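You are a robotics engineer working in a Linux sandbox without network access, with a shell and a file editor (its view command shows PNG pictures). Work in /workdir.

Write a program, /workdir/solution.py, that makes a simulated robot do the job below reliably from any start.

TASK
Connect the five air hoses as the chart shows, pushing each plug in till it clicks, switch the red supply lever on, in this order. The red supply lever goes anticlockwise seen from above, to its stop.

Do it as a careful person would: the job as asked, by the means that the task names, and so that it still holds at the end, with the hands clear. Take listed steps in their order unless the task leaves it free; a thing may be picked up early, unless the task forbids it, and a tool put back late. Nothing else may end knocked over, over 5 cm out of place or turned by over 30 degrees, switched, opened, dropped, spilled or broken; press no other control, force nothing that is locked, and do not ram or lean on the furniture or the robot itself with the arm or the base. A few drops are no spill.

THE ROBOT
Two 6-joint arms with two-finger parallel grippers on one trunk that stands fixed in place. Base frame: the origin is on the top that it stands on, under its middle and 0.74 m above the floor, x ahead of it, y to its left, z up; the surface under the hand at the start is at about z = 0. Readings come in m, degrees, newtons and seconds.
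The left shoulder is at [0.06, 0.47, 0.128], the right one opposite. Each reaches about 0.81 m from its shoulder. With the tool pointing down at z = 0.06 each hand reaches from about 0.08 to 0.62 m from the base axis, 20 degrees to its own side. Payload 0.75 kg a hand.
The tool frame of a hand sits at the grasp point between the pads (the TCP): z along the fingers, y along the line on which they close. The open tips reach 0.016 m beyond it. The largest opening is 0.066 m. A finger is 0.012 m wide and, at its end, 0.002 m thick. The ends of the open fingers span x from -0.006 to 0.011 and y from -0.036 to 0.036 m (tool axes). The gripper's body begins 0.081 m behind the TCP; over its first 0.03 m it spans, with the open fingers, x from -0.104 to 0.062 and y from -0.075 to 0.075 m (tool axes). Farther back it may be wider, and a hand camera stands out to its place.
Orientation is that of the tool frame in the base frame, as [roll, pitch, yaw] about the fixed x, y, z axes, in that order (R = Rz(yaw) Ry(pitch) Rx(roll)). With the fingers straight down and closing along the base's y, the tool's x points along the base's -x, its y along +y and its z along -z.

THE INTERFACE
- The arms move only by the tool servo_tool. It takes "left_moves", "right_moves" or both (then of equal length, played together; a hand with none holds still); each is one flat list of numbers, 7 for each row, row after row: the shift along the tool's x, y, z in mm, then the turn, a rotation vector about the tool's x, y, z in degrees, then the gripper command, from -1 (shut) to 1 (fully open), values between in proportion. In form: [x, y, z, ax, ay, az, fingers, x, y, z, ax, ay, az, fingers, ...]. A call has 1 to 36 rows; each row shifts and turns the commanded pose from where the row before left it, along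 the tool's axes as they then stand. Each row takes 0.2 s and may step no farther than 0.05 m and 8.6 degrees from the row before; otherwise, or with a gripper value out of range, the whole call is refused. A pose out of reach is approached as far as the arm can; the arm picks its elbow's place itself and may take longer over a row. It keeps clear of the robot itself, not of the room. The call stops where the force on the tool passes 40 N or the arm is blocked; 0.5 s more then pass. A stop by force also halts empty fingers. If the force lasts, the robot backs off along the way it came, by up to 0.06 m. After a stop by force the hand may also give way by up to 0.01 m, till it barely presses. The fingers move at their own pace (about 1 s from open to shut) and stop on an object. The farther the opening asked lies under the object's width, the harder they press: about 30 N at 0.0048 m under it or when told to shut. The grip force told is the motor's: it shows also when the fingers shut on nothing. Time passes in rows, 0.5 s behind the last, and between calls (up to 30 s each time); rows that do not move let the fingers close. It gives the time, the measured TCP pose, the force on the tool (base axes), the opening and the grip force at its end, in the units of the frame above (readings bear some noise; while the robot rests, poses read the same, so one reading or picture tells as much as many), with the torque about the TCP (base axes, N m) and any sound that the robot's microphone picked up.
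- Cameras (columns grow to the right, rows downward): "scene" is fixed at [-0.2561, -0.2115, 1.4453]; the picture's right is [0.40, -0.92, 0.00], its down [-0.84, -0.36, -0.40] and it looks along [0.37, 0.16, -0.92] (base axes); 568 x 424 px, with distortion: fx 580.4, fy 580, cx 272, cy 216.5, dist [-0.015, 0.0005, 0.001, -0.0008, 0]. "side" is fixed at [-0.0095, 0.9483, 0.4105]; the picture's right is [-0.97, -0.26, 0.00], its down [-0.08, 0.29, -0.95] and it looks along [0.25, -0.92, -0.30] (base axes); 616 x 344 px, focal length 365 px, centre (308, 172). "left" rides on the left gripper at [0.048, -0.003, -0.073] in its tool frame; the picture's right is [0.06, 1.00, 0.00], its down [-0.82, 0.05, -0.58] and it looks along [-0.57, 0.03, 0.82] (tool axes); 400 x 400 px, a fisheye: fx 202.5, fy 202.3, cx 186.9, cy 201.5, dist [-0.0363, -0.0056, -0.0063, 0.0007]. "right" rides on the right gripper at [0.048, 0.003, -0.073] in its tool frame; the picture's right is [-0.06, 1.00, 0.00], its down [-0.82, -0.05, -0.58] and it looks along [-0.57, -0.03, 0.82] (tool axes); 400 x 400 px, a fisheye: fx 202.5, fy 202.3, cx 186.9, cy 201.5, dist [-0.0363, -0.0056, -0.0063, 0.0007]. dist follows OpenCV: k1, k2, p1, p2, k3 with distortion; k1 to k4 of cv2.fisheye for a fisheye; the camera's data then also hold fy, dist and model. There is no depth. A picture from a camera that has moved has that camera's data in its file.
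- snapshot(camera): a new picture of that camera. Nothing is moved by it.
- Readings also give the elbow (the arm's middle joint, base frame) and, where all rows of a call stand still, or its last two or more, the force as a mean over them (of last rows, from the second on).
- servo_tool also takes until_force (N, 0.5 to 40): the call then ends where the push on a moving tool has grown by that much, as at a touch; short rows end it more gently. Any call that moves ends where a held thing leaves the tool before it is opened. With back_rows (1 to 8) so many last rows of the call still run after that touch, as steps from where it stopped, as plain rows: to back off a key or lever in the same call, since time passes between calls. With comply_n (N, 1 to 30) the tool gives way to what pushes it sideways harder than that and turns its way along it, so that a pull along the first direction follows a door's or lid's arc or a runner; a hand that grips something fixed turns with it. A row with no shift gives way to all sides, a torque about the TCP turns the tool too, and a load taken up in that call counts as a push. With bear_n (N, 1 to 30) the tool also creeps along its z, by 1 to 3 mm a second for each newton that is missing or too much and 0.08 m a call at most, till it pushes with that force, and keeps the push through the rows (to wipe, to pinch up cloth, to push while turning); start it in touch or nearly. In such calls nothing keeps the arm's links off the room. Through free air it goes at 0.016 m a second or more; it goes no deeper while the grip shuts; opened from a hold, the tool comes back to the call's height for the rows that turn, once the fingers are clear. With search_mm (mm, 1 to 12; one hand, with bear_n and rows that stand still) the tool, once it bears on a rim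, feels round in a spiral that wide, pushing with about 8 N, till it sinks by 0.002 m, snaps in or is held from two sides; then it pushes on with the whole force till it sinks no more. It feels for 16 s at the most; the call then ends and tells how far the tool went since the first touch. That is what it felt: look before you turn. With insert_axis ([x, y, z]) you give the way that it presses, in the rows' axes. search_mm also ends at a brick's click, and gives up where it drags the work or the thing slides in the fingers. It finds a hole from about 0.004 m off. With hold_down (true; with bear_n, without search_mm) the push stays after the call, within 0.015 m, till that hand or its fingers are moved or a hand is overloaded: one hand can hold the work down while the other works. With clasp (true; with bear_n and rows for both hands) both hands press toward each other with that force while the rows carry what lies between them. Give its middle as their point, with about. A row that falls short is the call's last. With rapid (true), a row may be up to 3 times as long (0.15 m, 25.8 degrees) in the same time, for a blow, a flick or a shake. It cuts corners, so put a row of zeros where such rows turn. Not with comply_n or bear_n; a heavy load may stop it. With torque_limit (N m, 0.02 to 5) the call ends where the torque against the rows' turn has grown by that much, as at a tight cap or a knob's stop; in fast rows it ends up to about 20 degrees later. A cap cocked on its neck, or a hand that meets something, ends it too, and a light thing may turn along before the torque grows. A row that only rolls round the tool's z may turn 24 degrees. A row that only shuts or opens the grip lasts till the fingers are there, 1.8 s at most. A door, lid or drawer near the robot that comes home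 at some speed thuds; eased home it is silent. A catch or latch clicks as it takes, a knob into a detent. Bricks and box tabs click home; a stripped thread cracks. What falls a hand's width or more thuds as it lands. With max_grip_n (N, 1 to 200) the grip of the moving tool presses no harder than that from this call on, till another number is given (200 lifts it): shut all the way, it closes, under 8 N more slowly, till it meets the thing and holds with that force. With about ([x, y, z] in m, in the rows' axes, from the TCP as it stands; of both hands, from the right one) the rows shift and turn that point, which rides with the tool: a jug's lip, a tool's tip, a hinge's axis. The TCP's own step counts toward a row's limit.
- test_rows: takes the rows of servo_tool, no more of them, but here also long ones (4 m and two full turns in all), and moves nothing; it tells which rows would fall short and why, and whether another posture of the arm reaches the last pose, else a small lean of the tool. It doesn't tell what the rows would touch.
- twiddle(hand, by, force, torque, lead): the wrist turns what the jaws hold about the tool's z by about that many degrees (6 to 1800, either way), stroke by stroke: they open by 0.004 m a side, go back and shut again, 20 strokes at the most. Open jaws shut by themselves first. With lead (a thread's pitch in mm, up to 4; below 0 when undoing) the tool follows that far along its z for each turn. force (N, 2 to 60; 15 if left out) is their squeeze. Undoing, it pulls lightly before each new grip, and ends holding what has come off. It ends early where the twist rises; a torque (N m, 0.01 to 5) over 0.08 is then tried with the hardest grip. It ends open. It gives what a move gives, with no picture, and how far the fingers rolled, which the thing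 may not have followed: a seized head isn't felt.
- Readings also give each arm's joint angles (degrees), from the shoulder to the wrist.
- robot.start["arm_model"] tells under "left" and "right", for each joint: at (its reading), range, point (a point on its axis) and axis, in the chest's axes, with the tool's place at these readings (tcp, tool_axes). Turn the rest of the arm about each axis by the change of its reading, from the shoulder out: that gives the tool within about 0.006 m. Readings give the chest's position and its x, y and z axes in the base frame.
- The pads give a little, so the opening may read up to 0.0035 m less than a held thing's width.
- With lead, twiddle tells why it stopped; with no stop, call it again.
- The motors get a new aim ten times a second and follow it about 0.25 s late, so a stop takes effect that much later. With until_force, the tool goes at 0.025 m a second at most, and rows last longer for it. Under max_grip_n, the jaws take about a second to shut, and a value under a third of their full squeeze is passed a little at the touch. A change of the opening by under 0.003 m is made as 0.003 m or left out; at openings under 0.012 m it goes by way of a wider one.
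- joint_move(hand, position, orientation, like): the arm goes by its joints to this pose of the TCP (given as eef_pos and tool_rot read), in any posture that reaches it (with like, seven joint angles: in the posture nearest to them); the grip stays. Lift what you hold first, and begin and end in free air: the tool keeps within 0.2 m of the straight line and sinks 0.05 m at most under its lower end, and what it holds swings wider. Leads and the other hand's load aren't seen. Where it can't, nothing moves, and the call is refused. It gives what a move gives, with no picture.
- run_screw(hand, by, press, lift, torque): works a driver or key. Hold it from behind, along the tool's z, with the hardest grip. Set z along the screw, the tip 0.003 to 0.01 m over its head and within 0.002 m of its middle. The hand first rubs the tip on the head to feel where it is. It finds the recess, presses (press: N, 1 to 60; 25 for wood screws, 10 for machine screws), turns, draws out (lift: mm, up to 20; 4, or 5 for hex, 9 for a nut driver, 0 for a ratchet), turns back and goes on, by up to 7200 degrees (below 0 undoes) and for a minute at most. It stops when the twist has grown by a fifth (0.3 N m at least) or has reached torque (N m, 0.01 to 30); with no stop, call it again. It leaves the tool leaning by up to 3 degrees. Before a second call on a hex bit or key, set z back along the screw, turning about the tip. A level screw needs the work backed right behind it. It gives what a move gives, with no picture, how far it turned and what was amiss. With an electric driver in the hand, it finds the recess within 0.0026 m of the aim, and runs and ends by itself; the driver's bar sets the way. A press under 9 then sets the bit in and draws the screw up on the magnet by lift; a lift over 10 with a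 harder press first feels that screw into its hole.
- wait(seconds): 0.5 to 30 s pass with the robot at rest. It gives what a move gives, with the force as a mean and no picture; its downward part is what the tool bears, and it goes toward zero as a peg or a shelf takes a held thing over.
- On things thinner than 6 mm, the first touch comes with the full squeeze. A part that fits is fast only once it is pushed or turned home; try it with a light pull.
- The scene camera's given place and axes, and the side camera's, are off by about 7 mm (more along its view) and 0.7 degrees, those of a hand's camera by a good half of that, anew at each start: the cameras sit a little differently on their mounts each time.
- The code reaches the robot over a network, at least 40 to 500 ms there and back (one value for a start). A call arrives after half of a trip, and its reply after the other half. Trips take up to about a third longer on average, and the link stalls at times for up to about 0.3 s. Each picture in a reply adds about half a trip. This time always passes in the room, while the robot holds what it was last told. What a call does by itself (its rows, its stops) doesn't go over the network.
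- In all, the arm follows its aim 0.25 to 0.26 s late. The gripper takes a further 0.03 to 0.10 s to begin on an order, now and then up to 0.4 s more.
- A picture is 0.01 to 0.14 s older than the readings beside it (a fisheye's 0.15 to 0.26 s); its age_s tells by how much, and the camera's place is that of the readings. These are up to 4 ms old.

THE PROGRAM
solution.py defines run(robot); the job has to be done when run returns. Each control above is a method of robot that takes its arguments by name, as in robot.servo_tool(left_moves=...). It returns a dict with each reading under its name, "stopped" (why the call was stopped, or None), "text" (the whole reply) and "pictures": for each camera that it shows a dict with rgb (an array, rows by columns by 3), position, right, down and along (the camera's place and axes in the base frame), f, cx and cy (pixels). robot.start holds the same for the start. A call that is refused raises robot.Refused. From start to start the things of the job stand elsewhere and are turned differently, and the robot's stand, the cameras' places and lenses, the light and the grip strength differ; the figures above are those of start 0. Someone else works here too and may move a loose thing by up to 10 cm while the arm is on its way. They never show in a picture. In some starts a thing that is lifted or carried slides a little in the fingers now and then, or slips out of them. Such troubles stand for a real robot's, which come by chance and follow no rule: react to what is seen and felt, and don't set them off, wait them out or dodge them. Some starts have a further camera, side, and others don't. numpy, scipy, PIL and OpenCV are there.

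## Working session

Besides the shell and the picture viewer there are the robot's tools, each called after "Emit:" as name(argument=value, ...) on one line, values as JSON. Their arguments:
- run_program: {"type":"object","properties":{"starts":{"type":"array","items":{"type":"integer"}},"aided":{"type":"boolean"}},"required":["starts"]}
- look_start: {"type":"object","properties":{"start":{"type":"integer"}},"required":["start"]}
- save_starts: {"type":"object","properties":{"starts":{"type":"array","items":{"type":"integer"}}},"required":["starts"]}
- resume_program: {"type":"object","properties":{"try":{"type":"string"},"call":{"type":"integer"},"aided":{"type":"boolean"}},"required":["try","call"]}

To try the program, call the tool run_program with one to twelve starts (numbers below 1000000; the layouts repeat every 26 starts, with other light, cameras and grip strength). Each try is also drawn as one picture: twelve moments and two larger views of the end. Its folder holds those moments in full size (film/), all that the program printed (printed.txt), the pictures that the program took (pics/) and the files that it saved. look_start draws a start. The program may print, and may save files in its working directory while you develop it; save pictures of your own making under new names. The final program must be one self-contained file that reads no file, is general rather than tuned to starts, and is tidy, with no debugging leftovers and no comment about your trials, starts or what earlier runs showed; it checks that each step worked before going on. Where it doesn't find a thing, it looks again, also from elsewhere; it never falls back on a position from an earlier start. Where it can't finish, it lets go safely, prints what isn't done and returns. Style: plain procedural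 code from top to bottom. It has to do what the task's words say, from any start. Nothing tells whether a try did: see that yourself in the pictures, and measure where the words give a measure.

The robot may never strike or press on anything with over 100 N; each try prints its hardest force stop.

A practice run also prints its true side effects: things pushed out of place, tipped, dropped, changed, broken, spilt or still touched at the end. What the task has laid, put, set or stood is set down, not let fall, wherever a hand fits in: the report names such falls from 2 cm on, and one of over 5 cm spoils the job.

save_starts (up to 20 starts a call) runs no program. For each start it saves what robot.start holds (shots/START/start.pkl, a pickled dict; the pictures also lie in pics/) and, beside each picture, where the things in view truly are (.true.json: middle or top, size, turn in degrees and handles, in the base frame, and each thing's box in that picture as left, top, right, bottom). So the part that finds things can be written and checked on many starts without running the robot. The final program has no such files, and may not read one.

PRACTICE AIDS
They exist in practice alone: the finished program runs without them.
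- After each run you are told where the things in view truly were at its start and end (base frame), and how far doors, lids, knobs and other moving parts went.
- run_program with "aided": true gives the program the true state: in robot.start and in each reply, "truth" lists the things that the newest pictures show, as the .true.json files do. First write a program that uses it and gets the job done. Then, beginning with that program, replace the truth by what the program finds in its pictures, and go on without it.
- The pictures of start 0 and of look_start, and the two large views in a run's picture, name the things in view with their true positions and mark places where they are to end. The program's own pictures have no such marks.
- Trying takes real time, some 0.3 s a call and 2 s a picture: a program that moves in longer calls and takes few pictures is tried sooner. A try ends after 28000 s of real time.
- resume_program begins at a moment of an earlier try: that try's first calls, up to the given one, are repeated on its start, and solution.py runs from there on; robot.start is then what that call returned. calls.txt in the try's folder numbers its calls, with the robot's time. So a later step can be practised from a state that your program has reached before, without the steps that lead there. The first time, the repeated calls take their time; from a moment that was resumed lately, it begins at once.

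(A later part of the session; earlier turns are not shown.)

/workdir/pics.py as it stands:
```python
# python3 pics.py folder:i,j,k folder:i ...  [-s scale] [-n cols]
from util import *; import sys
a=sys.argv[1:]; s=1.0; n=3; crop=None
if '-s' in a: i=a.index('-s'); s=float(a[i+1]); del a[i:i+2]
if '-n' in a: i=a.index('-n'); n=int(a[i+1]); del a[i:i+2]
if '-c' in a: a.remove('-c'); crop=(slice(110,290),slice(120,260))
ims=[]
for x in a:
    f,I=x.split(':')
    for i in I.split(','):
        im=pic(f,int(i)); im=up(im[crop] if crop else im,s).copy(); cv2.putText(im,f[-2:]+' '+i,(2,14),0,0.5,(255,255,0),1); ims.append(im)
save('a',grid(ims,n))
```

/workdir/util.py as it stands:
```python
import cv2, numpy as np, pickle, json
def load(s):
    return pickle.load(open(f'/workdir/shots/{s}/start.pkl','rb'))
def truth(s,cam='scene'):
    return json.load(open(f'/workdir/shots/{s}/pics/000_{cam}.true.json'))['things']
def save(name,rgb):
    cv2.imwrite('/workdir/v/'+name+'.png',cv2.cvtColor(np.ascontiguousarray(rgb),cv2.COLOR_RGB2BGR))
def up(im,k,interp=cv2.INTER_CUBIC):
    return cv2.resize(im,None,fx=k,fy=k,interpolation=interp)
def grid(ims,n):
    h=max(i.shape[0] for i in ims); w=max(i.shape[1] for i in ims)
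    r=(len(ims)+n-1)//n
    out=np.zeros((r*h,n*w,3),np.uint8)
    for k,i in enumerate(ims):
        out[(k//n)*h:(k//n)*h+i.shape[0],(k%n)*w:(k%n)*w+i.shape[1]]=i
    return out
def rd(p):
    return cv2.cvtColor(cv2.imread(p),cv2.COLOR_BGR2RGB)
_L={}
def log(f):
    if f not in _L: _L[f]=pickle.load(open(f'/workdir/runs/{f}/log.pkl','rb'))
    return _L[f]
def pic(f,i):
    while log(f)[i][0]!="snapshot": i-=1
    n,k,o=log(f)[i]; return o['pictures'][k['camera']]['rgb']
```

```bash
cd /workdir && cat > summ.py <<'EOF'
# compact story of a run: one line for each move
import sys,re
for f in sys.argv[1:]:
    print('==',f); L=open(f'/workdir/runs/{f}/dev.txt').read().splitlines(); cur=''; pics=[]; last=''; pre=''; presses=[]
    def flush_press():
        global cur,presses
        if presses and max(p[0] for p in presses)>0:
            m=max(presses,key=lambda p:p[0]); cur+=' P(%dN,%.0f%s)'%(m[0],max(p[1] for p in presses),'!' if presses[-1][2] else '')
        presses=[]
    for l in L:
        s=l.strip()
        if s.startswith('press'):
            g=re.match(r'press \S+ (\d+) \[\s*(\S+)',s); presses.append((int(g[1]),float(g[2]),'SNAP' in s)); continue
        if s.startswith('[pic'): last=s.split()[1]; continue
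        if not s.startswith('STOPPED'): flush_press()
        if re.match(r'\d+ (left|right)',s):
            print(cur); s=re.sub(r'array|grasp |cost |\(|\)|\[|\]|,','',s); s=re.sub(r'\s+',' ',s); s=re.sub(r'\b0\.','.',s); s=re.sub(r'(\d)\. ',r'\1 ',s)
            cur=pre+'#'+last+' '+s.replace('left','L').replace('right','R').replace('SUPPLY ','').replace('CYLINDER ','C').replace('START ','S').replace('MAIN ','M'); pre=''
        elif s.startswith('look'): pre+='' if s.split()[1]=='3' else 'look'+s.split()[1]+' '
        elif s.startswith('closer'): pre+='(gone %s #%s) '%(s.split()[1],last) if s.endswith('None') else '+'
        elif s.startswith('down'):
            g=re.search(r'gap (\S+).*?(width (\S+))? ?lifted (\S+)',s); cur+=(' w%s/%s'%(g[3],g[4]) if g and not 16.5<float(g[4])<17.5 else '') if g else ' '+s[:60]
        elif s.startswith('held'):
            g=re.search(r'\] \[\s*(\S+)\s+(\S+)',s); cur+=' h#%s(%s)'%(last,'%.0f'%float(g[2]) if 'True' in s else 'UNSEEN')
        elif s.startswith('STOPPED'): cur+=' STOP<%s>'%('blk' if 'block' in s else 'short' if 'short' in s else 'F'+''.join(re.findall(r'(\d+) N',s)[:1]) if 'force' in s else ' '.join(s.split()[3:8]))
        elif s.startswith('NOT'): cur+=' FAIL'
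        elif s.startswith('not seen'): cur+=' notseen#%s %s'%(last,s[9:])
        elif s.startswith('again'): cur+=' regrip'
        elif s.startswith(('Not done','All five','Traceback','lever now','Look','The lever')): cur+='\n'+s[:100]
    print(cur)
EOF
python3 summ.py 016_start0 016_start2 016_start12
```

```text
== 016_start0

+#49 82 L green .318 -.024 -90 . 10 .038 .3 -3.5 -> P1 h#63(7) P(18N,16!)
+#87 134 L red .262 .127 -92 . 10 .038 .0 -2.8 -> .177 -.03 -65
+#107 169 R black .288 -.305 -92 . 10 .038 .5 .6 -> CB h#121(-0) P(18N,15!)
+#145 220 R red .176 -.031 -78 . 10 .038 .3 .9 -> CA h#159(10) P(28N,15!)
+#185 274 L green .157 .147 94 . . .038 .5 -4.2 -> S1 h#199(-2) P(23N,16!)
+#224 327 R red .148 .108 112 . 20 .038 .5 -6.1 -> M4 h#238(20) STOP<blk> P(23N,15!)
+#263 381 R black .251 .035 65 . 10 .038 3.3 1.3 -> M2 h#277(7) STOP<blk> P(28N,11) regrip STOP<blk> P(28N,18!)
+#311 444 L yellow .087 .029 -103 -12 10 .038 3.0 .9 -> .137 -.06 -94
+#331 476 L yellow .153 .29 92 . 10 .038 .0 -2.0 -> S2 h#345(12) P(23N,15!)
+#370 527 R blue .217 -.28 -91 . 10 .038 1.1 1.1 -> M1 h#384(9) STOP<blk> P(23N,11) regrip STOP<blk> P(23N,12) regrip STOP<blk> P(23N,12) h#432(7) STOP<blk> P(23N,11) regrip STOP<blk> P(23N,13) regrip STOP<blk> P(23N,12) h#480(7) STOP<blk> P(23N,16!)
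+#505 688 L yellow .144 .067 -112 . 10 .038 .3 -.7 -> M14 h#519(11) P(23N,15!)
+#544 740 L blue .326 .007 65 . 10 .038 26.3 21.2 -> P2 STOP<F49> wNone/38.0
+#559 764 L blue .325 .007 71 -12 20 .031 10.6 8.3 -> P2 wNone/30.8
+#575 790 L blue .325 .007 -80 12 20 .038 19.7 21.9 -> .165 .247 75 STOP<F41> wNone/37.5
+#589 818 L blue .336 -.008 71 -12 . .031 9.2 1.3 -> P2 STOP<F46> wNone/30.6
+#603 841 L blue .336 -.008 84 -12 10 .038 11.4 3.6 -> P2 STOP<F55> wNone/37.5
+#617 864 L blue .336 -.008 62 -12 . .031 12.7 4.5 -> P2 STOP<F47> wNone/30.6
+#631 886 L blue .336 -.007 73 -12 10 .038 16.5 8.3 -> P2 STOP<F56> wNone/37.5
+#645 909 L blue .336 -.008 79 -12 10 .031 19.7 11.4 -> P2 STOP<F47> wNone/30.6
+#660 934 L blue .336 -.008 63 -12 . .031 19.4 11.2 -> P2 STOP<F47> wNone/30.6
+#674 958 L blue .337 -.008 61 -24 10 .031 29.3 26.6 -> .165 .247 50 wNone/30.8
+#690 989 L blue .336 -.008 -110 24 -15 .031 18.9 16.6 -> .165 .247 75 wNone/31.1
+#706 1022 L blue .336 -.008 81 -12 10 .038 24.5 16.2 -> P2 STOP<F51> wNone/38.0
+#720 1045 L blue .337 -.008 70 -12 . .031 29.8 21.6 -> P2 STOP<F48> wNone/31.1
+#734 1069 L blue .337 -.008 -109 24 -15 .031 37.8 34.4 -> .165 .247 75 wNone/31.1
+#750 1095 L blue .336 -.008 61 -12 . .031 29.4 21.2 -> P2 STOP<F44> wNone/31.1
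+#764 1118 L blue .337 -.008 81 -12 10 .031 32.6 24.6 -> P2 STOP<F47> wNone/31.3
+#779 1144 L blue .337 -.007 62 -24 10 .031 42.1 39.2 -> .165 .247 50 wNone/31.1
+#795 1177 L blue .337 -.008 -98 24 -15 .031 44.4 41.0 -> .165 .247 75 wNone/30.8
+#811 1204 L blue .337 -.008 68 -12 10 .026 38.0 30.6 -> P2 STOP<F49> wNone/26.0
+#826 1228 L blue .337 -.008 83 -12 10 .038 37.5 29.4 -> P2 STOP<F53> wNone/38.0
+#840 1252 L blue .337 -.007 61 -24 10 .031 48.0 45.2 -> .165 .247 50 wNone/30.8
+#856 1284 L blue .337 -.007 -114 24 -15 .031 49.0 45.7 -> .165 .247 75 wNone/30.6
+#872 1312 L blue .339 -.008 -108 24 -15 .026 55.6 51.9 -> .165 .247 75 wNone/26.0
+#888 1338 L blue .338 -.008 -100 24 -15 .038 39.6 37.0 -> .165 .247 75 wNone/38.2
+#904 1370 L blue .339 -.008 78 -24 10 .038 40.0 39.0 -> .201 .257 35 wNone/37.7
+#920 1397 L blue .339 -.008 67 -12 10 .026 48.1 40.3 -> P2 STOP<F47> wNone/25.8
+#934 1421 L blue .339 -.007 60 -24 10 .031 61.2 58.0 -> .165 .247 50 wNone/30.8
+#950 1455 L blue .339 -.008 61 -24 10 .031 63.1 59.8 -> .165 .247 50 wNone/30.6
+#966 1488 L blue .339 -.008 -111 24 -15 .031 64.9 61.1 -> .165 .247 75 wNone/30.8
Not done: not connected: blue hose to SUPPLY P2; the supply lever is left off
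== 016_start2

look4 +#51 89 L green .341 .473 71 . 10 .038 .9 -5.4 -> S1 h#65(7) P(23N,16!)
+#90 141 L green .283 .088 -29 . 20 .038 1.1 -5.9 -> P1 h#104(18) P(18N,16!)
+#128 194 R red .208 .051 -87 . . .038 1.3 -2.9 -> CA h#142(0) P(23N,16!)
+#167 248 L red .155 .135 85 . 10 .038 .4 -2.7 -> M4 h#181(8) STOP<blk> P(23N,11) regrip STOP<blk> P(23N,12) regrip STOP<blk> P(23N,13) h#215(6) STOP<blk> P(23N,16!)
+#254 354 L yellow .039 .32 83 12 20 .038 3.9 -2.6 -> S2 w15.5/15.5 h#269(19) P(18N,16!)
+#293 406 R black .27 -.456 -90 . 10 .038 .4 -.6 -> CB h#307(7) P(28N,12) regrip P(23N,18!)
+#340 469 R black .286 -.039 29 -12 20 .038 4.3 -3.2 -> M2 w15.8/15.2 h#355(18) STOP<blk> P(28N,18!)
+#381 522 L yellow .079 .07 -114 . 20 .038 2.1 .3 -> M14 h#395(19) P(18N,16!)
+#419 574 R blue .188 -.318 -104 . 10 .038 1.4 .5 -> M1 h#433(8) STOP<blk> P(23N,11) regrip STOP<blk> P(23N,19!)
Not done: not connected: blue hose to SUPPLY P2; the supply lever is left off
== 016_start12

look6 +#59 116 L green .236 .405 86 . 10 .038 .2 -5.6 -> S1 h#73(7) P(23N,17!)
+#98 174 L yellow .236 .515 79 12 10 .038 1.3 -4.5 -> S2 w16.3/16.3 h#112(10) P(4N,0) h#135(8) P(4N,1) h#151(10) P(28N,11) regrip P(28N,21!)
+#185 289 L green .228 .004 -69 . 20 .031 1.6 -3.9 -> P1 h#199(20) P(18N,16!)
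+#223 345 R blue .187 -.131 92 . 10 .038 .2 -3.3 -> .157 .09 58
+#243 382 R blue .143 -.25 -81 . 10 .038 1.8 .8 -> M1 h#257(9) STOP<blk> P(23N,16!)
+#282 439 L blue .211 .164 50 . 10 .038 2.0 1.4 -> P2 h#296(7) P(28N,18!)
+#322 496 L red .012 .302 -79 . . .038 .6 -1.4 -> .077 .24 62
++#346 550 R black .139 .039 106 . 10 .038 19.2 21.1 -> M2 w14.8/14.8 notseen#354 score 0.46 body 1.00 hose 0.05
look6 +#379 620 L yellow .085 .06 -82 . 10 .038 3.2 1.1 -> M14 h#393(10) P(23N,16!)
+#432 692 R black .142 .045 77 . 10 .038 3.6 2.6 -> M2 STOP<F42> FAIL STOP<F50> STOP<F44> STOP<F49> STOP<F46> STOP<F53> STOP<F54> STOP<F48> STOP<F55> STOP<F48> STOP<F54> STOP<F46>
look7 +#483 792 R black .179 -.016 24 . 10 .031 9.9 9.1 -> CB STOP<F46> FAIL
look6 +#516 860 L black .225 .036 -31 . 10 .031 1.5 -1.5 -> M2 h#531(8) STOP<blk> P(18N,12) regrip STOP<blk> P(18N,12) regrip STOP<blk> P(23N,14) h#563(7) P(18N,16!)
+#601 970 R black .107 .053 52 . . .031 4.5 4.5 -> CB h#616(-2) P(28N,17!)
look6 +#652 1053 L red .075 .243 54 . 10 .038 1.7 1.7 -> M4 h#666(9) STOP<blk> P(23N,12) regrip STOP<blk> P(23N,18!)
+#698 1115 R red .103 -.146 -42 . 10 .038 .2 -.8 -> CA h#712(12) P(23N,16!)
lever now 92.5
All five hoses are connected and the supply is on.
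```

```bash
cd /workdir && python3 summ.py 016_start1 016_start3 016_start4 016_start6 016_start7
```

```text
== 016_start1

look5 +#57 106 L green .359 .462 87 . 10 .038 .2 -5.5 -> S1 h#71(8) P(23N,16!)
+#96 162 L green .35 .107 -7 . 20 .038 1.9 -6.8 -> P1 h#110(18) P(23N,16!)
+#149 235 R red .32 .047 -80 12 . .038 2.8 -2.9 -> CA w16.0/16.0 h#163(-2) P(23N,16!)
+#188 291 R blue .069 -.305 -94 -12 20 .038 2.7 -2.2 -> M1 h#202(18) P(4N,-2) h#218(20) P(4N,-2) h#234(23) P(4N,-0) h#250(14) h#256(14) STOP<blk> P(23N,12) regrip STOP<blk> P(23N,12) regrip STOP<blk> P(23N,14) h#290(13) STOP<blk> P(23N,11) regrip STOP<blk> P(23N,13) regrip STOP<blk> P(23N,12) h#338(12) P(18N,16!)
+#362 506 L blue .05 .173 -36 . 10 .038 .3 -5.4 -> .134 .232 65
+#382 544 L blue .131 .229 95 . . .038 .4 -2.7 -> P2 h#396(-2) P(23N,16!)
+#421 600 L yellow .21 .314 94 . 10 .038 .0 -.3 -> S2 h#435(12) P(23N,15!)
+#460 655 R black .288 -.351 -73 . 10 .038 .2 .2 -> CB h#474(6) P(23N,16!)
+#506 719 R black .176 .005 98 . 10 .038 .0 -1.0 -> M2 notseen#513 score 0.48 body 0.04 hose 0.60
++#532 767 R black .177 .004 87 . . .038 2.4 1.4 -> M2 h#546(-4) STOP<blk> P(28N,17!)
+#572 824 L red .229 .139 82 . 10 .031 6.4 3.3 -> M4 h#586(13) STOP<blk> P(23N,16!)
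+#611 881 L yellow .21 .047 -94 . 10 .038 .4 -.6 -> M14 h#625(11) P(23N,15!)
lever now 88.5
All five hoses are connected and the supply is on.
== 016_start3

+#49 96 L yellow .111 .277 85 . 10 .038 .5 -4.2 -> S2 h#63(10) P(28N,15!)
look4 +#93 170 L green .281 -.038 -88 12 10 .038 1.9 -3.2 -> P1 w16.4/16.4 h#107(8) P(23N,17!)
look4 +#136 245 L green .244 .393 137 . 10 .031 1.8 -1.8 -> S1 h#151(8) P(18N,15!)
look4 +#177 314 R blue .262 -.115 99 . 10 .038 .1 -2.5 -> .166 .09 70
look5 +#203 371 R blue .205 -.251 -73 . 10 .038 .1 -.6 -> M1 h#217(9) STOP<blk> P(23N,11) regrip P(23N,23!)
look4 +#253 452 R red .291 .122 98 -24 20 .031 7.3 3.8 -> .206 -.15 -59 w14.8/14.8
look5 +#279 512 R red .205 -.155 -57 . 10 .038 .1 -.9 -> CA h#293(11) P(28N,10) regrip P(23N,18!)
look4 +#330 596 R red .214 .096 72 . 20 .026 3.7 1.7 -> M4 h#345(17) STOP<blk> P(28N,12) regrip P(23N,18!)
look7 +#394 713 L blue .167 .142 45 . 10 .038 1.7 3.7 -> P2 h#408(8) STOP<blk> P(28N,17!)
look4 +#438 783 L black .215 -.023 40 . 10 .038 7.3 6.5 -> .086 .12 93 w14.8/14.8
+#458 823 R black .1 -.223 -85 . . .038 .8 -1.5 -> CB h#472(-8) P(28N,8) regrip P(28N,18!)
look5 +#512 916 R black .085 -.062 117 . 20 .038 .6 -1.3 -> M2 notseen#519 score 0.42 body 0.04 hose 0.60
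look5 +#541 977 L yellow .178 -.03 -107 . 10 .038 1.1 -.9 -> M14 h#555(11) P(18N,15!)
+#579 1038 R black .083 -.062 127 . 20 .038 3.0 1.0 -> M2 h#593(17) STOP<blk> P(28N,12) regrip P(28N,24!)
lever now 93.0
All five hoses are connected and the supply is on.
== 016_start4

look5 +#55 106 R blue .093 -.294 -74 . 20 .038 1.3 -3.5 -> M1 h#69(17) STOP<blk> P(23N,17!)
look6 +#118 210 L blue .024 .122 -19 . 10 .038 .0 -6.4 -> .167 .246 74
+#138 249 R black .208 -.414 -95 -12 20 .038 2.0 -2.0 -> CB h#152(20) P(23N,18!)
look6 +#189 340 R black .236 -.017 54 . 10 .038 .4 -1.6 -> M2 h#203(8) STOP<blk> P(28N,10) regrip STOP<blk> P(28N,19!)
look6 +#247 438 L yellow .206 .134 -93 . 10 .038 .1 .1 -> M14 h#261(11) P(23N,15!)
+#286 496 L yellow .157 .315 97 . 20 .038 .5 -4.2 -> S2 h#300(21) P(23N,16!)
+#325 554 L green .304 .35 91 . 10 .038 .6 .9 -> S1 h#339(8) P(28N,16!)
+#365 613 L green .3 .035 -38 . 10 .031 4.2 2.2 -> P1 h#379(11) P(23N,15!)
look4 +#408 681 L blue .228 .209 19 . 10 .031 4.7 -1.9 -> .167 .246 74 w15.3/15.3
+#428 720 L blue .163 .253 75 . 10 .038 .2 1.2 -> P2 h#442(9) P(28N,11) regrip P(23N,17!)
+#475 788 L red .356 .476 83 . 10 .038 .4 3.9 -> M4 h#489(8) STOP<blk> P(23N,11) regrip STOP<blk> P(23N,12) regrip STOP<blk> P(23N,13) h#523(6) P(4N,1) h#553(-0) STOP<blk> P(23N,11) regrip STOP<blk> P(23N,13) regrip STOP<blk> P(23N,13) h#587(-1) STOP<blk> P(23N,11) regrip STOP<blk> P(23N,12) regrip STOP<blk> P(23N,14) h#635(-3) P(4N,1) h#651(-6) STOP<blk> P(23N,10) regrip STOP<blk> P(23N,10) regrip FAIL
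+#689 1076 R red .249 .019 223 . . .038 2.9 2.1 -> .218 -.36 -106 w15.0/15.0
+#709 1117 R red .218 -.363 -129 . 10 .038 3.3 -.1 -> CA w15.0/15.0 h#723(11) P(18N,16!)
+#747 1172 R red .279 .001 4 . 10 .038 .3 -1.7 -> M4 h#761(8) STOP<blk> P(23N,16!)
lever now 92.5
All five hoses are connected and the supply is on.
== 016_start6

look4 +#51 84 L green .403 .487 77 . 10 .038 .6 -5.8 -> S1 h#65(8) P(23N,15!)
+#90 135 R black .335 .016 77 -12 10 .031 1.6 -3.7 -> M2 w16.4/16.4 h#104(7) P(23N,18!)
look4 +#133 197 R red .222 .008 -97 . . .038 1.0 -4.1 -> CA h#147(-2) P(23N,17!)
look6 +#182 272 L blue .116 -.013 86 12 10 .038 2.0 -2.3 -> P2 w14.7/14.7 h#196(10) P(23N,15!)
+#221 324 L blue .132 -.088 -116 . 10 .038 1.1 -.7 -> M1 h#235(8) STOP<blk> P(23N,12) regrip STOP<blk> P(23N,13) regrip STOP<blk> P(23N,18!)
+#273 389 R black .249 -.327 -65 . 10 .038 .0 -1.0 -> CB h#287(7) P(28N,11) regrip P(23N,18!)
look4 +#322 452 L yellow .291 .456 71 . 10 .038 .1 .1 -> S2 h#336(12) P(23N,15!)
+#368 510 L red .22 .135 88 . 10 .026 3.4 1.2 -> M4 h#382(8) STOP<blk> P(23N,12) regrip STOP<blk> P(23N,13) regrip STOP<blk> P(23N,19!)
+#420 573 L yellow .182 .093 -79 . 10 .038 .0 -1.0 -> M14 h#434(12) P(23N,15!)
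+#459 622 L green .25 -.018 -80 . 10 .038 .5 -1.5 -> P1 w14.7/14.7 h#473(15) P(23N,15!)
lever now 91.5
All five hoses are connected and the supply is on.
== 016_start7

look5 +#57 119 L green .383 .438 75 . 10 .038 .7 -5.5 -> S1 h#71(8) P(18N,15!)
+#102 188 L green .328 .097 -15 . 10 .038 .3 -5.4 -> P1 h#116(7) P(23N,16!)
+#155 270 R red .223 .06 -90 . . .031 3.6 -1.9 -> CA h#169(-2) P(28N,10) regrip STOP<blk> P(32N,14) regrip P(28N,18!)
look4 +#213 360 L blue .131 .052 96 12 10 .038 2.0 -3.2 -> P2 w15.9/15.0 h#227(11) P(18N,15!)
+#265 440 L blue .157 -.106 -99 . 20 .038 1.2 -5.0 -> M1 h#279(19) P(18N,16!)
+#303 500 R black .321 -.367 -88 . 10 .038 1.4 -.3 -> CB h#317(8) P(23N,16!)
look7 +#356 602 R black .306 -.029 34 . 10 .038 .3 -1.7 -> M2 h#370(8) STOP<blk> P(28N,11) regrip P(23N,20!)
look5 +#411 695 L yellow .207 .327 87 . 10 .038 .2 -1.0 -> S2 h#425(2) P(4N,1) h#441(-0) P(4N,2) h#457(-1) P(23N,16!)
+#482 800 L red .214 .124 90 . 10 .031 5.7 3.5 -> M4 h#496(7) STOP<blk> P(23N,17!)
+#535 879 L yellow .195 .048 -96 . 10 .038 1.0 -.0 -> M14 h#549(10) P(23N,16!)
lever now 92.0
All five hoses are connected and the supply is on.
```

View /workdir/runs/016_start12/film.png

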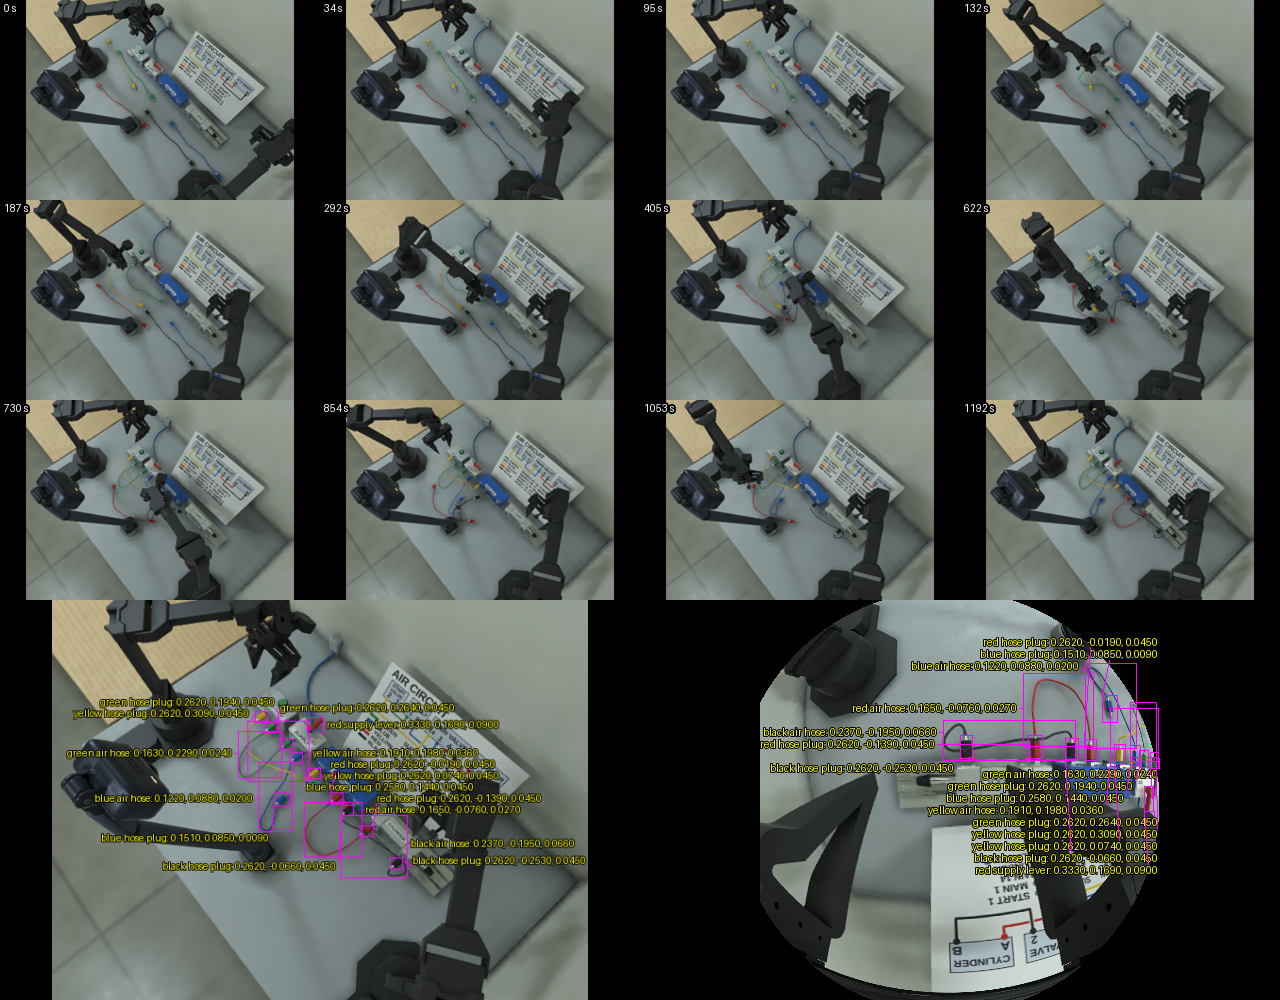

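```bash
cd /workdir && awk '/^527 right blue/,/^688/' runs/016_start0/dev.txt | grep -v "press -" | cut -c1-150 | head -44; cat t26.py; python3 - <<'EOF'
import pickle
L=pickle.load(open('/workdir/runs/016_start0/log.pkl','rb'))
for i in range(396,402):
    n,k,o=L[i]; print(i,o['time'],o.get('stopped'),k)
EOF
```

```text
527 right blue [ 0.217 -0.28 ] [-91.   0.  10.] 0.038 grasp 1.1 cost 1.1 -> MAIN 1
   down [ 0.2  0.6 -0.3] gap 1.6 [0.  1.1 3.1] width 17.0 lifted 17.0
   [pic 377 right]
   [pic 384 right]
   held True score 0.41 body 1.00 hose 0.85 [ 2.8 -0.3 10.5] [-0.2  8.6 -0.2] TRUTH err [ 1.5  2.6 -0.1] pitch err 1.6
   mouth [-0.1  0.7 -0.1] [0. 0. 0.]
   press 2.0 0 [1.9 0.2 1.7] [ 4.   2.8 10. ] [ -7.2 -11.5  -1. ] 17.0 
   press 4.0 2 [1.8 0.8 1.4] [4.  2.4 9.3] [-6.5 -7.8  1.1] 17.0 
   press 5.0 4 [4.8 0.5 0.3] [4.  2.1 9.2] [-10.5 -12.5   0.1] 17.0 
   press 6.0 8 [8.3 0.5 0.5] [4.  1.9 8.9] [-9.  -1.1 -1.3] 17.0 
   press 8.0 13 [9.4 0.6 0.9] [4.  1.6 8.5] [-17.5  -8.5  -0.8] 17.0 
   press 12.4 18 [9.7 0.8 0.5] [4.  1.2 8.2] [-21.1 -13.6   0. ] 17.0 
   STOPPED right 577.6 stopped in row 4 (right hand): the arm was blocked; the commanded pose is now the measured one
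   press 12.7 23 [10.4  0.3 -0. ] [4.  1.  8.3] [-3.6 -6.7 -3.1] 17.0 
   press 8.4 0 [10.4  0.4 -0. ] [4.  0.8 8.3] [ 5.5 11.4  0.3] 17.0 
   press 7.4 0 [11.2  0.8 -1.4] [4.  0.4 9. ] [ 9.7 14.6 -1. ] 26.0 
   again
   press 15.2 10 [9.9 0.7 1. ] [4.  0.1 8.5] [-19.3 -12.5  -5.2] 17.0 
   press 12.9 18 [9.9 0.8 1. ] [ 4.  -0.3  8. ] [-17.8  -5.7  -3.5] 16.8 
   STOPPED right 585.8 stopped in row 4 (right hand): the arm was blocked; the commanded pose is now the measured one
   press 12.9 23 [11.8  0.2  0.4] [ 4.  -0.4  7.8] [-3.5 -6.6  0.3] 17.0 
   press 9.8 0 [11.7  0.1  0.3] [ 4.  -0.4  7.6] [5.7 9.1 0.5] 16.8 
   press 8.7 0 [11.7 -0.  -0.7] [ 4.  -0.4  8. ] [ 7.9 13.4 -0.7] 26.0 
   again
   press 15.7 10 [11.6  0.7  1. ] [ 4.  -0.8  7.5] [-15.6  -8.1  -4.1] 16.8 
   STOPPED right 593.2 stopped in row 4 (right hand): the arm was blocked; the commanded pose is now the measured one
   press 14.6 23 [12.5  0.   0.9] [ 4.  -0.8  7.1] [-4. -7.  0.] 16.8 
   press 10.5 0 [12.3  0.   0.9] [ 4.  -0.8  6.6] [-0.1  1.4  0.1] 16.8 
   [pic 432 right]
   held True score 0.42 body 1.00 hose 0.85 [ 4.7 -0.3 10. ] [ 0.5  6.6 -2.8] TRUTH err [ 2.2  2.5 -1.2] pitch err 2.3
   mouth [0.1 0.5 0.2] [0. 0. 0.]
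   press 2.0 0 [ 1.8 -0.4  0.4] [ 2.5  0.1 -1.8] [ -6.4 -10.6   0.1] 16.8 
   press 4.0 2 [2.6 0.4 0.4] [ 2.5 -0.1 -2.1] [-6.3 -5.3 -0.4] 16.8 
   press 5.0 4 [4.4 0.9 0.1] [ 2.5 -0.5 -2.1] [-11.3 -11.8  -2.1] 16.8 
   press 6.0 8 [5.4 0.9 0.2] [ 2.5 -1.  -2.2] [-14.1 -10.3  -0.5] 16.8 
   press 8.0 13 [9.3 1.  0.5] [ 2.5 -1.5 -2.5] [-17.   -5.8   0.3] 16.8 
   press 12.3 18 [9.7 1.1 0.4] [ 2.5 -2.  -2.7] [-16.1  -0.7   4.2] 16.8 
   STOPPED right 631.5 stopped in row 4 (right hand): the arm was blocked; the commanded pose is now the measured one
   press 12.7 23 [10.7  0.7  0.1] [ 2.5 -2.4 -2.8] [-3.6 -5.7 -2.3] 16.8 
   press 8.7 0 [10.7  0.6  0.1] [ 2.5 -2.7 -2.8] [2.6 4.3 2.3] 16.8 
   press 7.7 0 [ 9.8 -0.9 -2.8] [ 2.5 -2.3 -1.4] [3.  2.2 0.7] 26.0 
   again
   press 13.8 10 [10.6  1.4  0.4] [ 2.5 -3.  -1.6] [-17.  -10.9   0.3] 16.8 
   press 13.6 18 [10.9  1.7  0.4] [ 2.5 -3.8 -1.9] [-14.9  -2.4   0.3] 16.6 
from util import *
import sys
from core import *
R=Rotation
np.set_printoptions(precision=2,suppress=True,linewidth=200)
def table(f):
    L=log(f); arms={h:make_arm(L[0][2],h) for h in HANDS}; out=[]
    cmd={h:[np.array(L[0][2][h+'_eef_pos']),R.from_euler('xyz',L[0][2][h+'_tool_rot'],degrees=True)] for h in HANDS}
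    prev=L[0][2]; good={h:True for h in HANDS}
    for i,(n,k,o) in enumerate(L):
        for h in cmd:
            if n=='joint_move' and k['hand']==h: cmd[h]=[np.array(k['position']),R.from_euler('xyz',k['orientation'],degrees=True)]; good[h]=True
            if h+'_moves' in k:
                rows=np.reshape(k.get(h+'_moves',[]),(-1,7)); P=[tuple(cmd[h])]
                for r in rows: cmd[h]=[cmd[h][0]+cmd[h][1].apply(r[:3]/1000),cmd[h][1]*R.from_rotvec(r[3:6],degrees=True)]; P.append(tuple(cmd[h]))
                if o['stopped'] or 'out of reach' in o['text']: good[h]=False
                if good[h]:
                    q=inverse(arms[h],*read_pose(o,h),np.radians(o[h+'_joint angles'])[JOINTS])
                    q0=inverse(arms[h],*read_pose(prev,h),np.radians(prev[h+'_joint angles'])[JOINTS])
                    Q=[q]
                    for p in P[::-1][:9]: Q.append(inverse(arms[h],p[0],p[1].as_matrix(),Q[-1]))
                    out.append(Record(i=i,h=h,q=np.degrees(q),q0=np.degrees(q0),Q=np.degrees(Q[1:][::-1]),rows=rows,o=o,pos=np.array(o[h+'_eef_pos']),w=o[h+'_gripper_width']))
        if 'left_eef_pos' in o: prev=o
    return out
if __name__=='__main__':
    T=table(sys.argv[1]); a,b=map(int,sys.argv[2:4])
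    for t in T:
        if a<=t.i<=b: print(t.i,t.h[0],len(t.rows),'e',t.Q[-1]-t.q,'dq',t.q-t.q0,'last leg',t.Q[-1]-t.Q[max(len(t.Q)-6,0)])
396 560.2 None {'right_moves': [-2.0517, -0.2119, 2.3468, 0.0014, 0.0086, -0.0018, -1.0, 0.0, 0.0, 0.0, 0.0, 0.0, 0.0, -1.0]}
397 561.2 None {'right_moves': [-2.0773, -0.4972, 2.3087, 0.0013, 0.0094, -0.0027, -1.0, 0.0, 0.0, 0.0, 0.0, 0.0, 0.0, -1.0]}
398 562.8 None {'right_moves': [4.626, -0.036, -0.298, -0.0059, -0.0124, -0.0104, -1.0, 4.6252, -0.0347, -0.2989, -0.006, -0.0126, -0.0101, -1.0, 4.6243, -0.0334, -0.2998, -0.0061, -0.0127, -0.0097, -1.0, 4.6235, -0.0321, -0.3006, -0.0062, -0.0129, -0.0094, -1.0, 0.0, 0.0, 0.0, 0.0, 0.0, 0.0, -1.0]}
399 563.8 None {'right_moves': [-5.0005, -0.0101, -1.2351, 0.0074, 0.0124, 0.0138, -1.0, 0.0, 0.0, 0.0, 0.0, 0.0, 0.0, -1.0]}
400 564.8 None {'right_moves': [-3.8239, 0.1618, -1.4021, 0.0059, 0.0084, 0.0126, -1.0, 0.0, 0.0, 0.0, 0.0, 0.0, 0.0, -1.0]}
401 565.8 None {'right_moves': [-3.5174, 0.4747, -1.407, 0.0056, 0.0065, 0.0135, -1.0, 0.0, 0.0, 0.0, 0.0, 0.0, 0.0, -1.0]}
```

```bash
cd /workdir && awk '/^550 right/,/^860/' runs/016_start12/dev.txt | grep -v "press" | cut -c1-170 | grep -v "^   \[pic" | head -50; python3 pics.py 016_start12:346,354,432,440,462,483,491 -n 4 -s 1
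```

```text
550 right black [0.139 0.039] [106.   0.  10.] 0.038 grasp 19.2 cost 21.1 -> MAIN 2
   down [-0.1  0.7  3.5] gap 5.4 [-0.5 -4.8 11.2] width 14.8 lifted 14.8
   not seen score 0.46 body 1.00 hose 0.05
  look 6 bla(0.14,0.04,76) red(0.12,-0.05,-49) yel(0.08,0.06,-90) red(0.08,0.24,53) bla(0.27,-0.06,-71)
  closer yellow [0.084 0.06 ] cost 1.6 -> (array([0.085, 0.06 ]), -92)
620 left yellow [0.085 0.06 ] [-82.   0.  10.] 0.038 grasp 3.2 cost 1.1 -> MAIN 14
   down [ 0.1 -0.6  0.4] gap 2.4 [-0.3 -0.4  4.3] width 17.0 lifted 17.0
   held True score 0.46 body 1.00 hose 0.85 [1.7 0.2 9.5] [ 0.9 10.3  0.3] TRUTH err [0.9 1.1 0.1] pitch err -2.0
   mouth [-0.1  0.4 -0.1] [0. 0. 0.]
The yellow hose has clicked into MAIN 14
  look 3 bla(0.14,0.04,77) red(0.11,-0.05,-47) bla(0.13,-0.06,39) red(0.08,0.24,52)
  closer black [0.142 0.045] cost 3.3 -> (array([0.142, 0.045]), 77)
692 right black [0.142 0.045] [77.  0. 10.] 0.038 grasp 3.6 cost 2.6 -> MAIN 2
   down [ 0.5 -1.1 -0.9] gap 1.2 [ 0.2 -1.3  2.2] width 17.0 lifted 17.0
   STOPPED right 705.1 stopped in row 11 (right hand): the force on the tool passed its limit at 42 N (the readings are fro
   NOT SEATED
   STOPPED right 706.9 stopped in row 5 (right hand): the force on the tool passed its limit at 50 N (the readings are from
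   STOPPED right 717.7 stopped in row 5 (right hand): the force on the tool passed its limit at 44 N (the readings are from
   STOPPED right 720.3 stopped in row 5 (right hand): the force on the tool passed its limit at 49 N (the readings are from
   STOPPED right 724.5 stopped in row 4 (right hand): the force on the tool passed its limit at 46 N (the readings are from
   STOPPED right 728.7 stopped in row 4 (right hand): the force on the tool passed its limit at 53 N (the readings are from
   STOPPED right 734.2 stopped in row 5 (right hand): the force on the tool passed its limit at 54 N (the readings are from
   STOPPED right 738.7 stopped in row 5 (right hand): the force on the tool passed its limit at 48 N (the readings are from
   STOPPED right 742.2 stopped in row 5 (right hand): the force on the tool passed its limit at 55 N (the readings are from
   STOPPED right 756.7 stopped in row 8 (right hand): the force on the tool passed its limit at 48 N (the readings are from
   STOPPED right 760.9 stopped in row 5 (right hand): the force on the tool passed its limit at 54 N (the readings are from
   STOPPED right 765.0 stopped in row 5 (right hand): the force on the tool passed its limit at 46 N (the readings are from
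  look 7 bla(0.18,-0.02,22) red(0.11,-0.05,-46) bla(0.06,-0.14,135) red(0.09,0.24,64)?
  closer black [ 0.179 -0.015] cost 0.2 -> (array([ 0.179, -0.016]), 24)
792 right black [ 0.179 -0.016] [24.  0. 10.] 0.031 grasp 9.9 cost 9.1 -> CYLINDER B
   down [ 0.   0.4 -0.7] gap 1.3 [-0.9  1.   3.9] width 17.0 lifted 17.0
   STOPPED right 805.3 stopped in row 7 (right hand): the force on the tool passed its limit at 46 N (the readings are from
   NOT SEATED
  look 6 bla(0.23,0.04,-20) red(0.11,-0.05,-47) bla(0.11,0.05,62) red(0.08,0.25,59)
  closer black [0.225 0.036] cost -1.6 -> (array([0.225, 0.036]), -21)
860 left black [0.225 0.036] [-31.   0.  10.] 0.031 grasp 1.5 cost -1.5 -> MAIN 2
```

View /workdir/v/a.png

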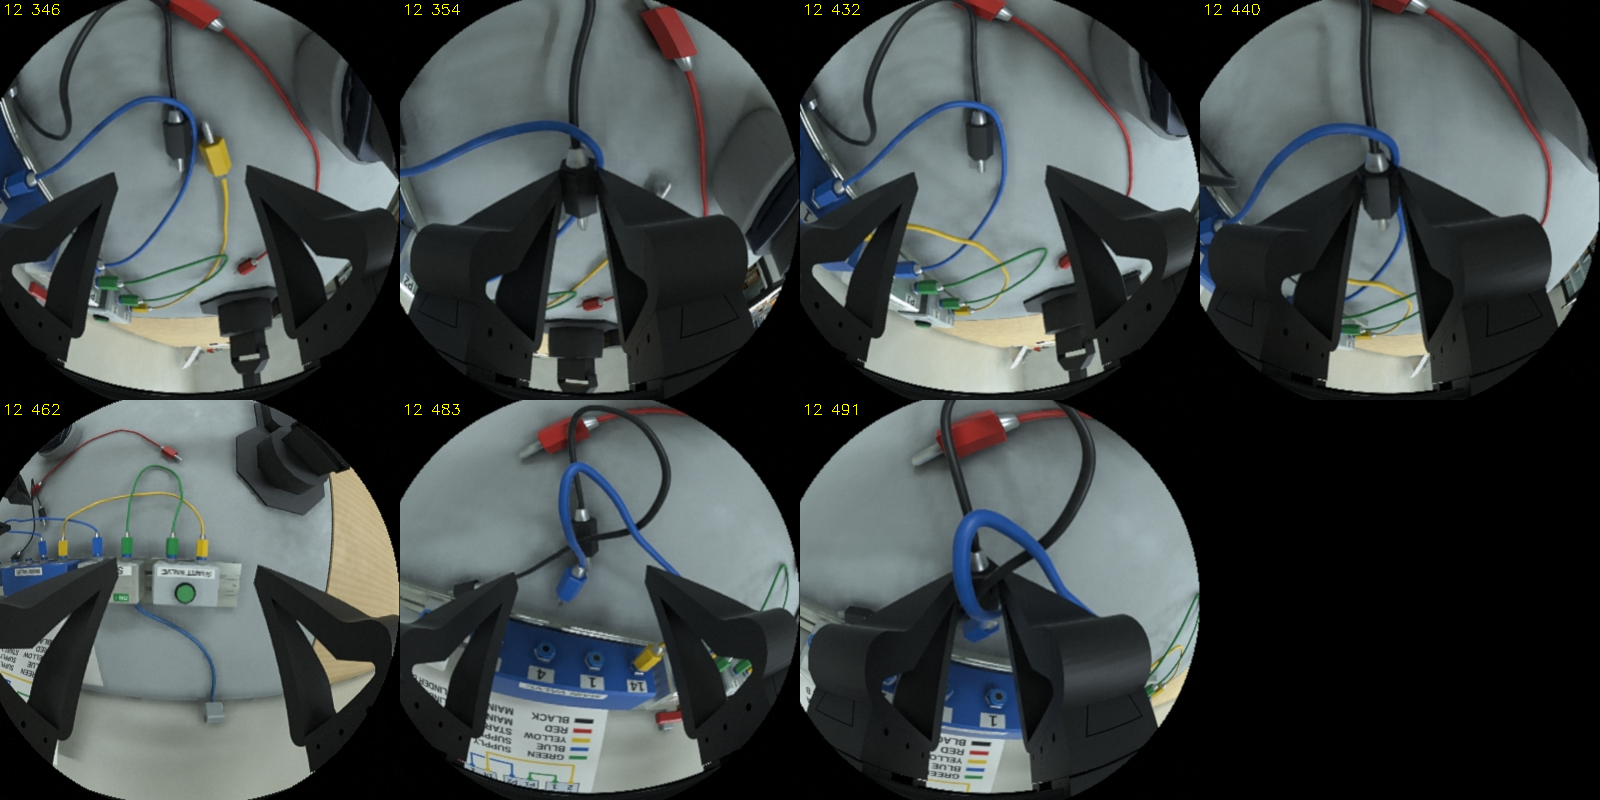

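```bash
cd /workdir && for s in 0 2; do grep "look \|^[0-9]* \(left\|right\)" runs/016_start$s/dev.txt | head -23 | sed -e 's/gre([^)]*)?*//g; s/yel([^)]*)?*//g; s/red([^)]*)?*//g; s/bla([^)]*)?*//g; s/\[.*->/->/' | tr -s ' \n' ' '; echo; done; python3 pics.py 016_start0:370,503,544,589 016_start2:419,468,476,484 -n 4 -s 1
```

```text
 look 3 blu(0.22,-0.28,-93) blu(0.28,0.06,89) 82 left green -> SUPPLY P1 look 3 blu(0.28,0.06,90) blu(0.22,-0.28,-99) 134 left red -> (array([ 0.177, -0.03 ]), -65) look 3 blu(0.28,0.06,90) blu(0.22,-0.28,-100) 169 right black -> CYLINDER B look 3 blu(0.22,-0.28,-88) blu(0.28,0.06,83) 220 right red -> CYLINDER A look 3 blu(0.22,-0.28,-86) blu(0.28,0.07,83) 274 left green -> START 1 look 3 blu(0.28,0.06,84) blu(0.22,-0.28,-88) 327 right red -> MAIN 4 look 3 blu(0.22,-0.28,-86) blu(0.28,0.07,82) 381 right black -> MAIN 2 look 3 blu(0.21,-0.28,-89) blu(0.28,0.07,79) 444 left yellow -> (array([ 0.137, -0.06 ]), -94) look 3 blu(0.28,0.06,78) blu(0.22,-0.28,-87) 476 left yellow -> START 2 look 3 blu(0.28,0.06,79) blu(0.22,-0.28,-88) 527 right blue -> MAIN 1 look 3 blu(0.32,0.01,72) 688 left yellow -> MAIN 14 look 3 blu(0.33,0.01,79) 
 look 4 blu(0.27,0.02,75) blu(0.19,-0.32,-99) 89 left green -> START 1 look 3 blu(0.27,0.02,74) blu(0.19,-0.32,-105) 141 left green -> SUPPLY P1 look 3 blu(0.27,0.02,72) blu(0.19,-0.32,-102) 194 right red -> CYLINDER A look 3 blu(0.27,0.02,75) blu(0.19,-0.32,-101) 248 left red -> MAIN 4 look 3 blu(0.27,0.02,76) blu(0.19,-0.32,-102) 354 left yellow -> START 2 look 3 blu(0.27,0.02,73) blu(0.19,-0.32,-103) 406 right black -> CYLINDER B look 3 blu(0.28,0.02,76) blu(0.19,-0.32,-101) 469 right black -> MAIN 2 look 3 blu(0.28,0.02,70) blu(0.19,-0.32,-99) 522 left yellow -> MAIN 14 look 3 blu(0.28,0.02,73) blu(0.19,-0.32,-103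) 574 right blue -> MAIN 1 look 4 blu(0.30,0.05,-57) look 4 blu(0.30,0.05,-56) look 4 blu(0.30,0.05,-58) 
```

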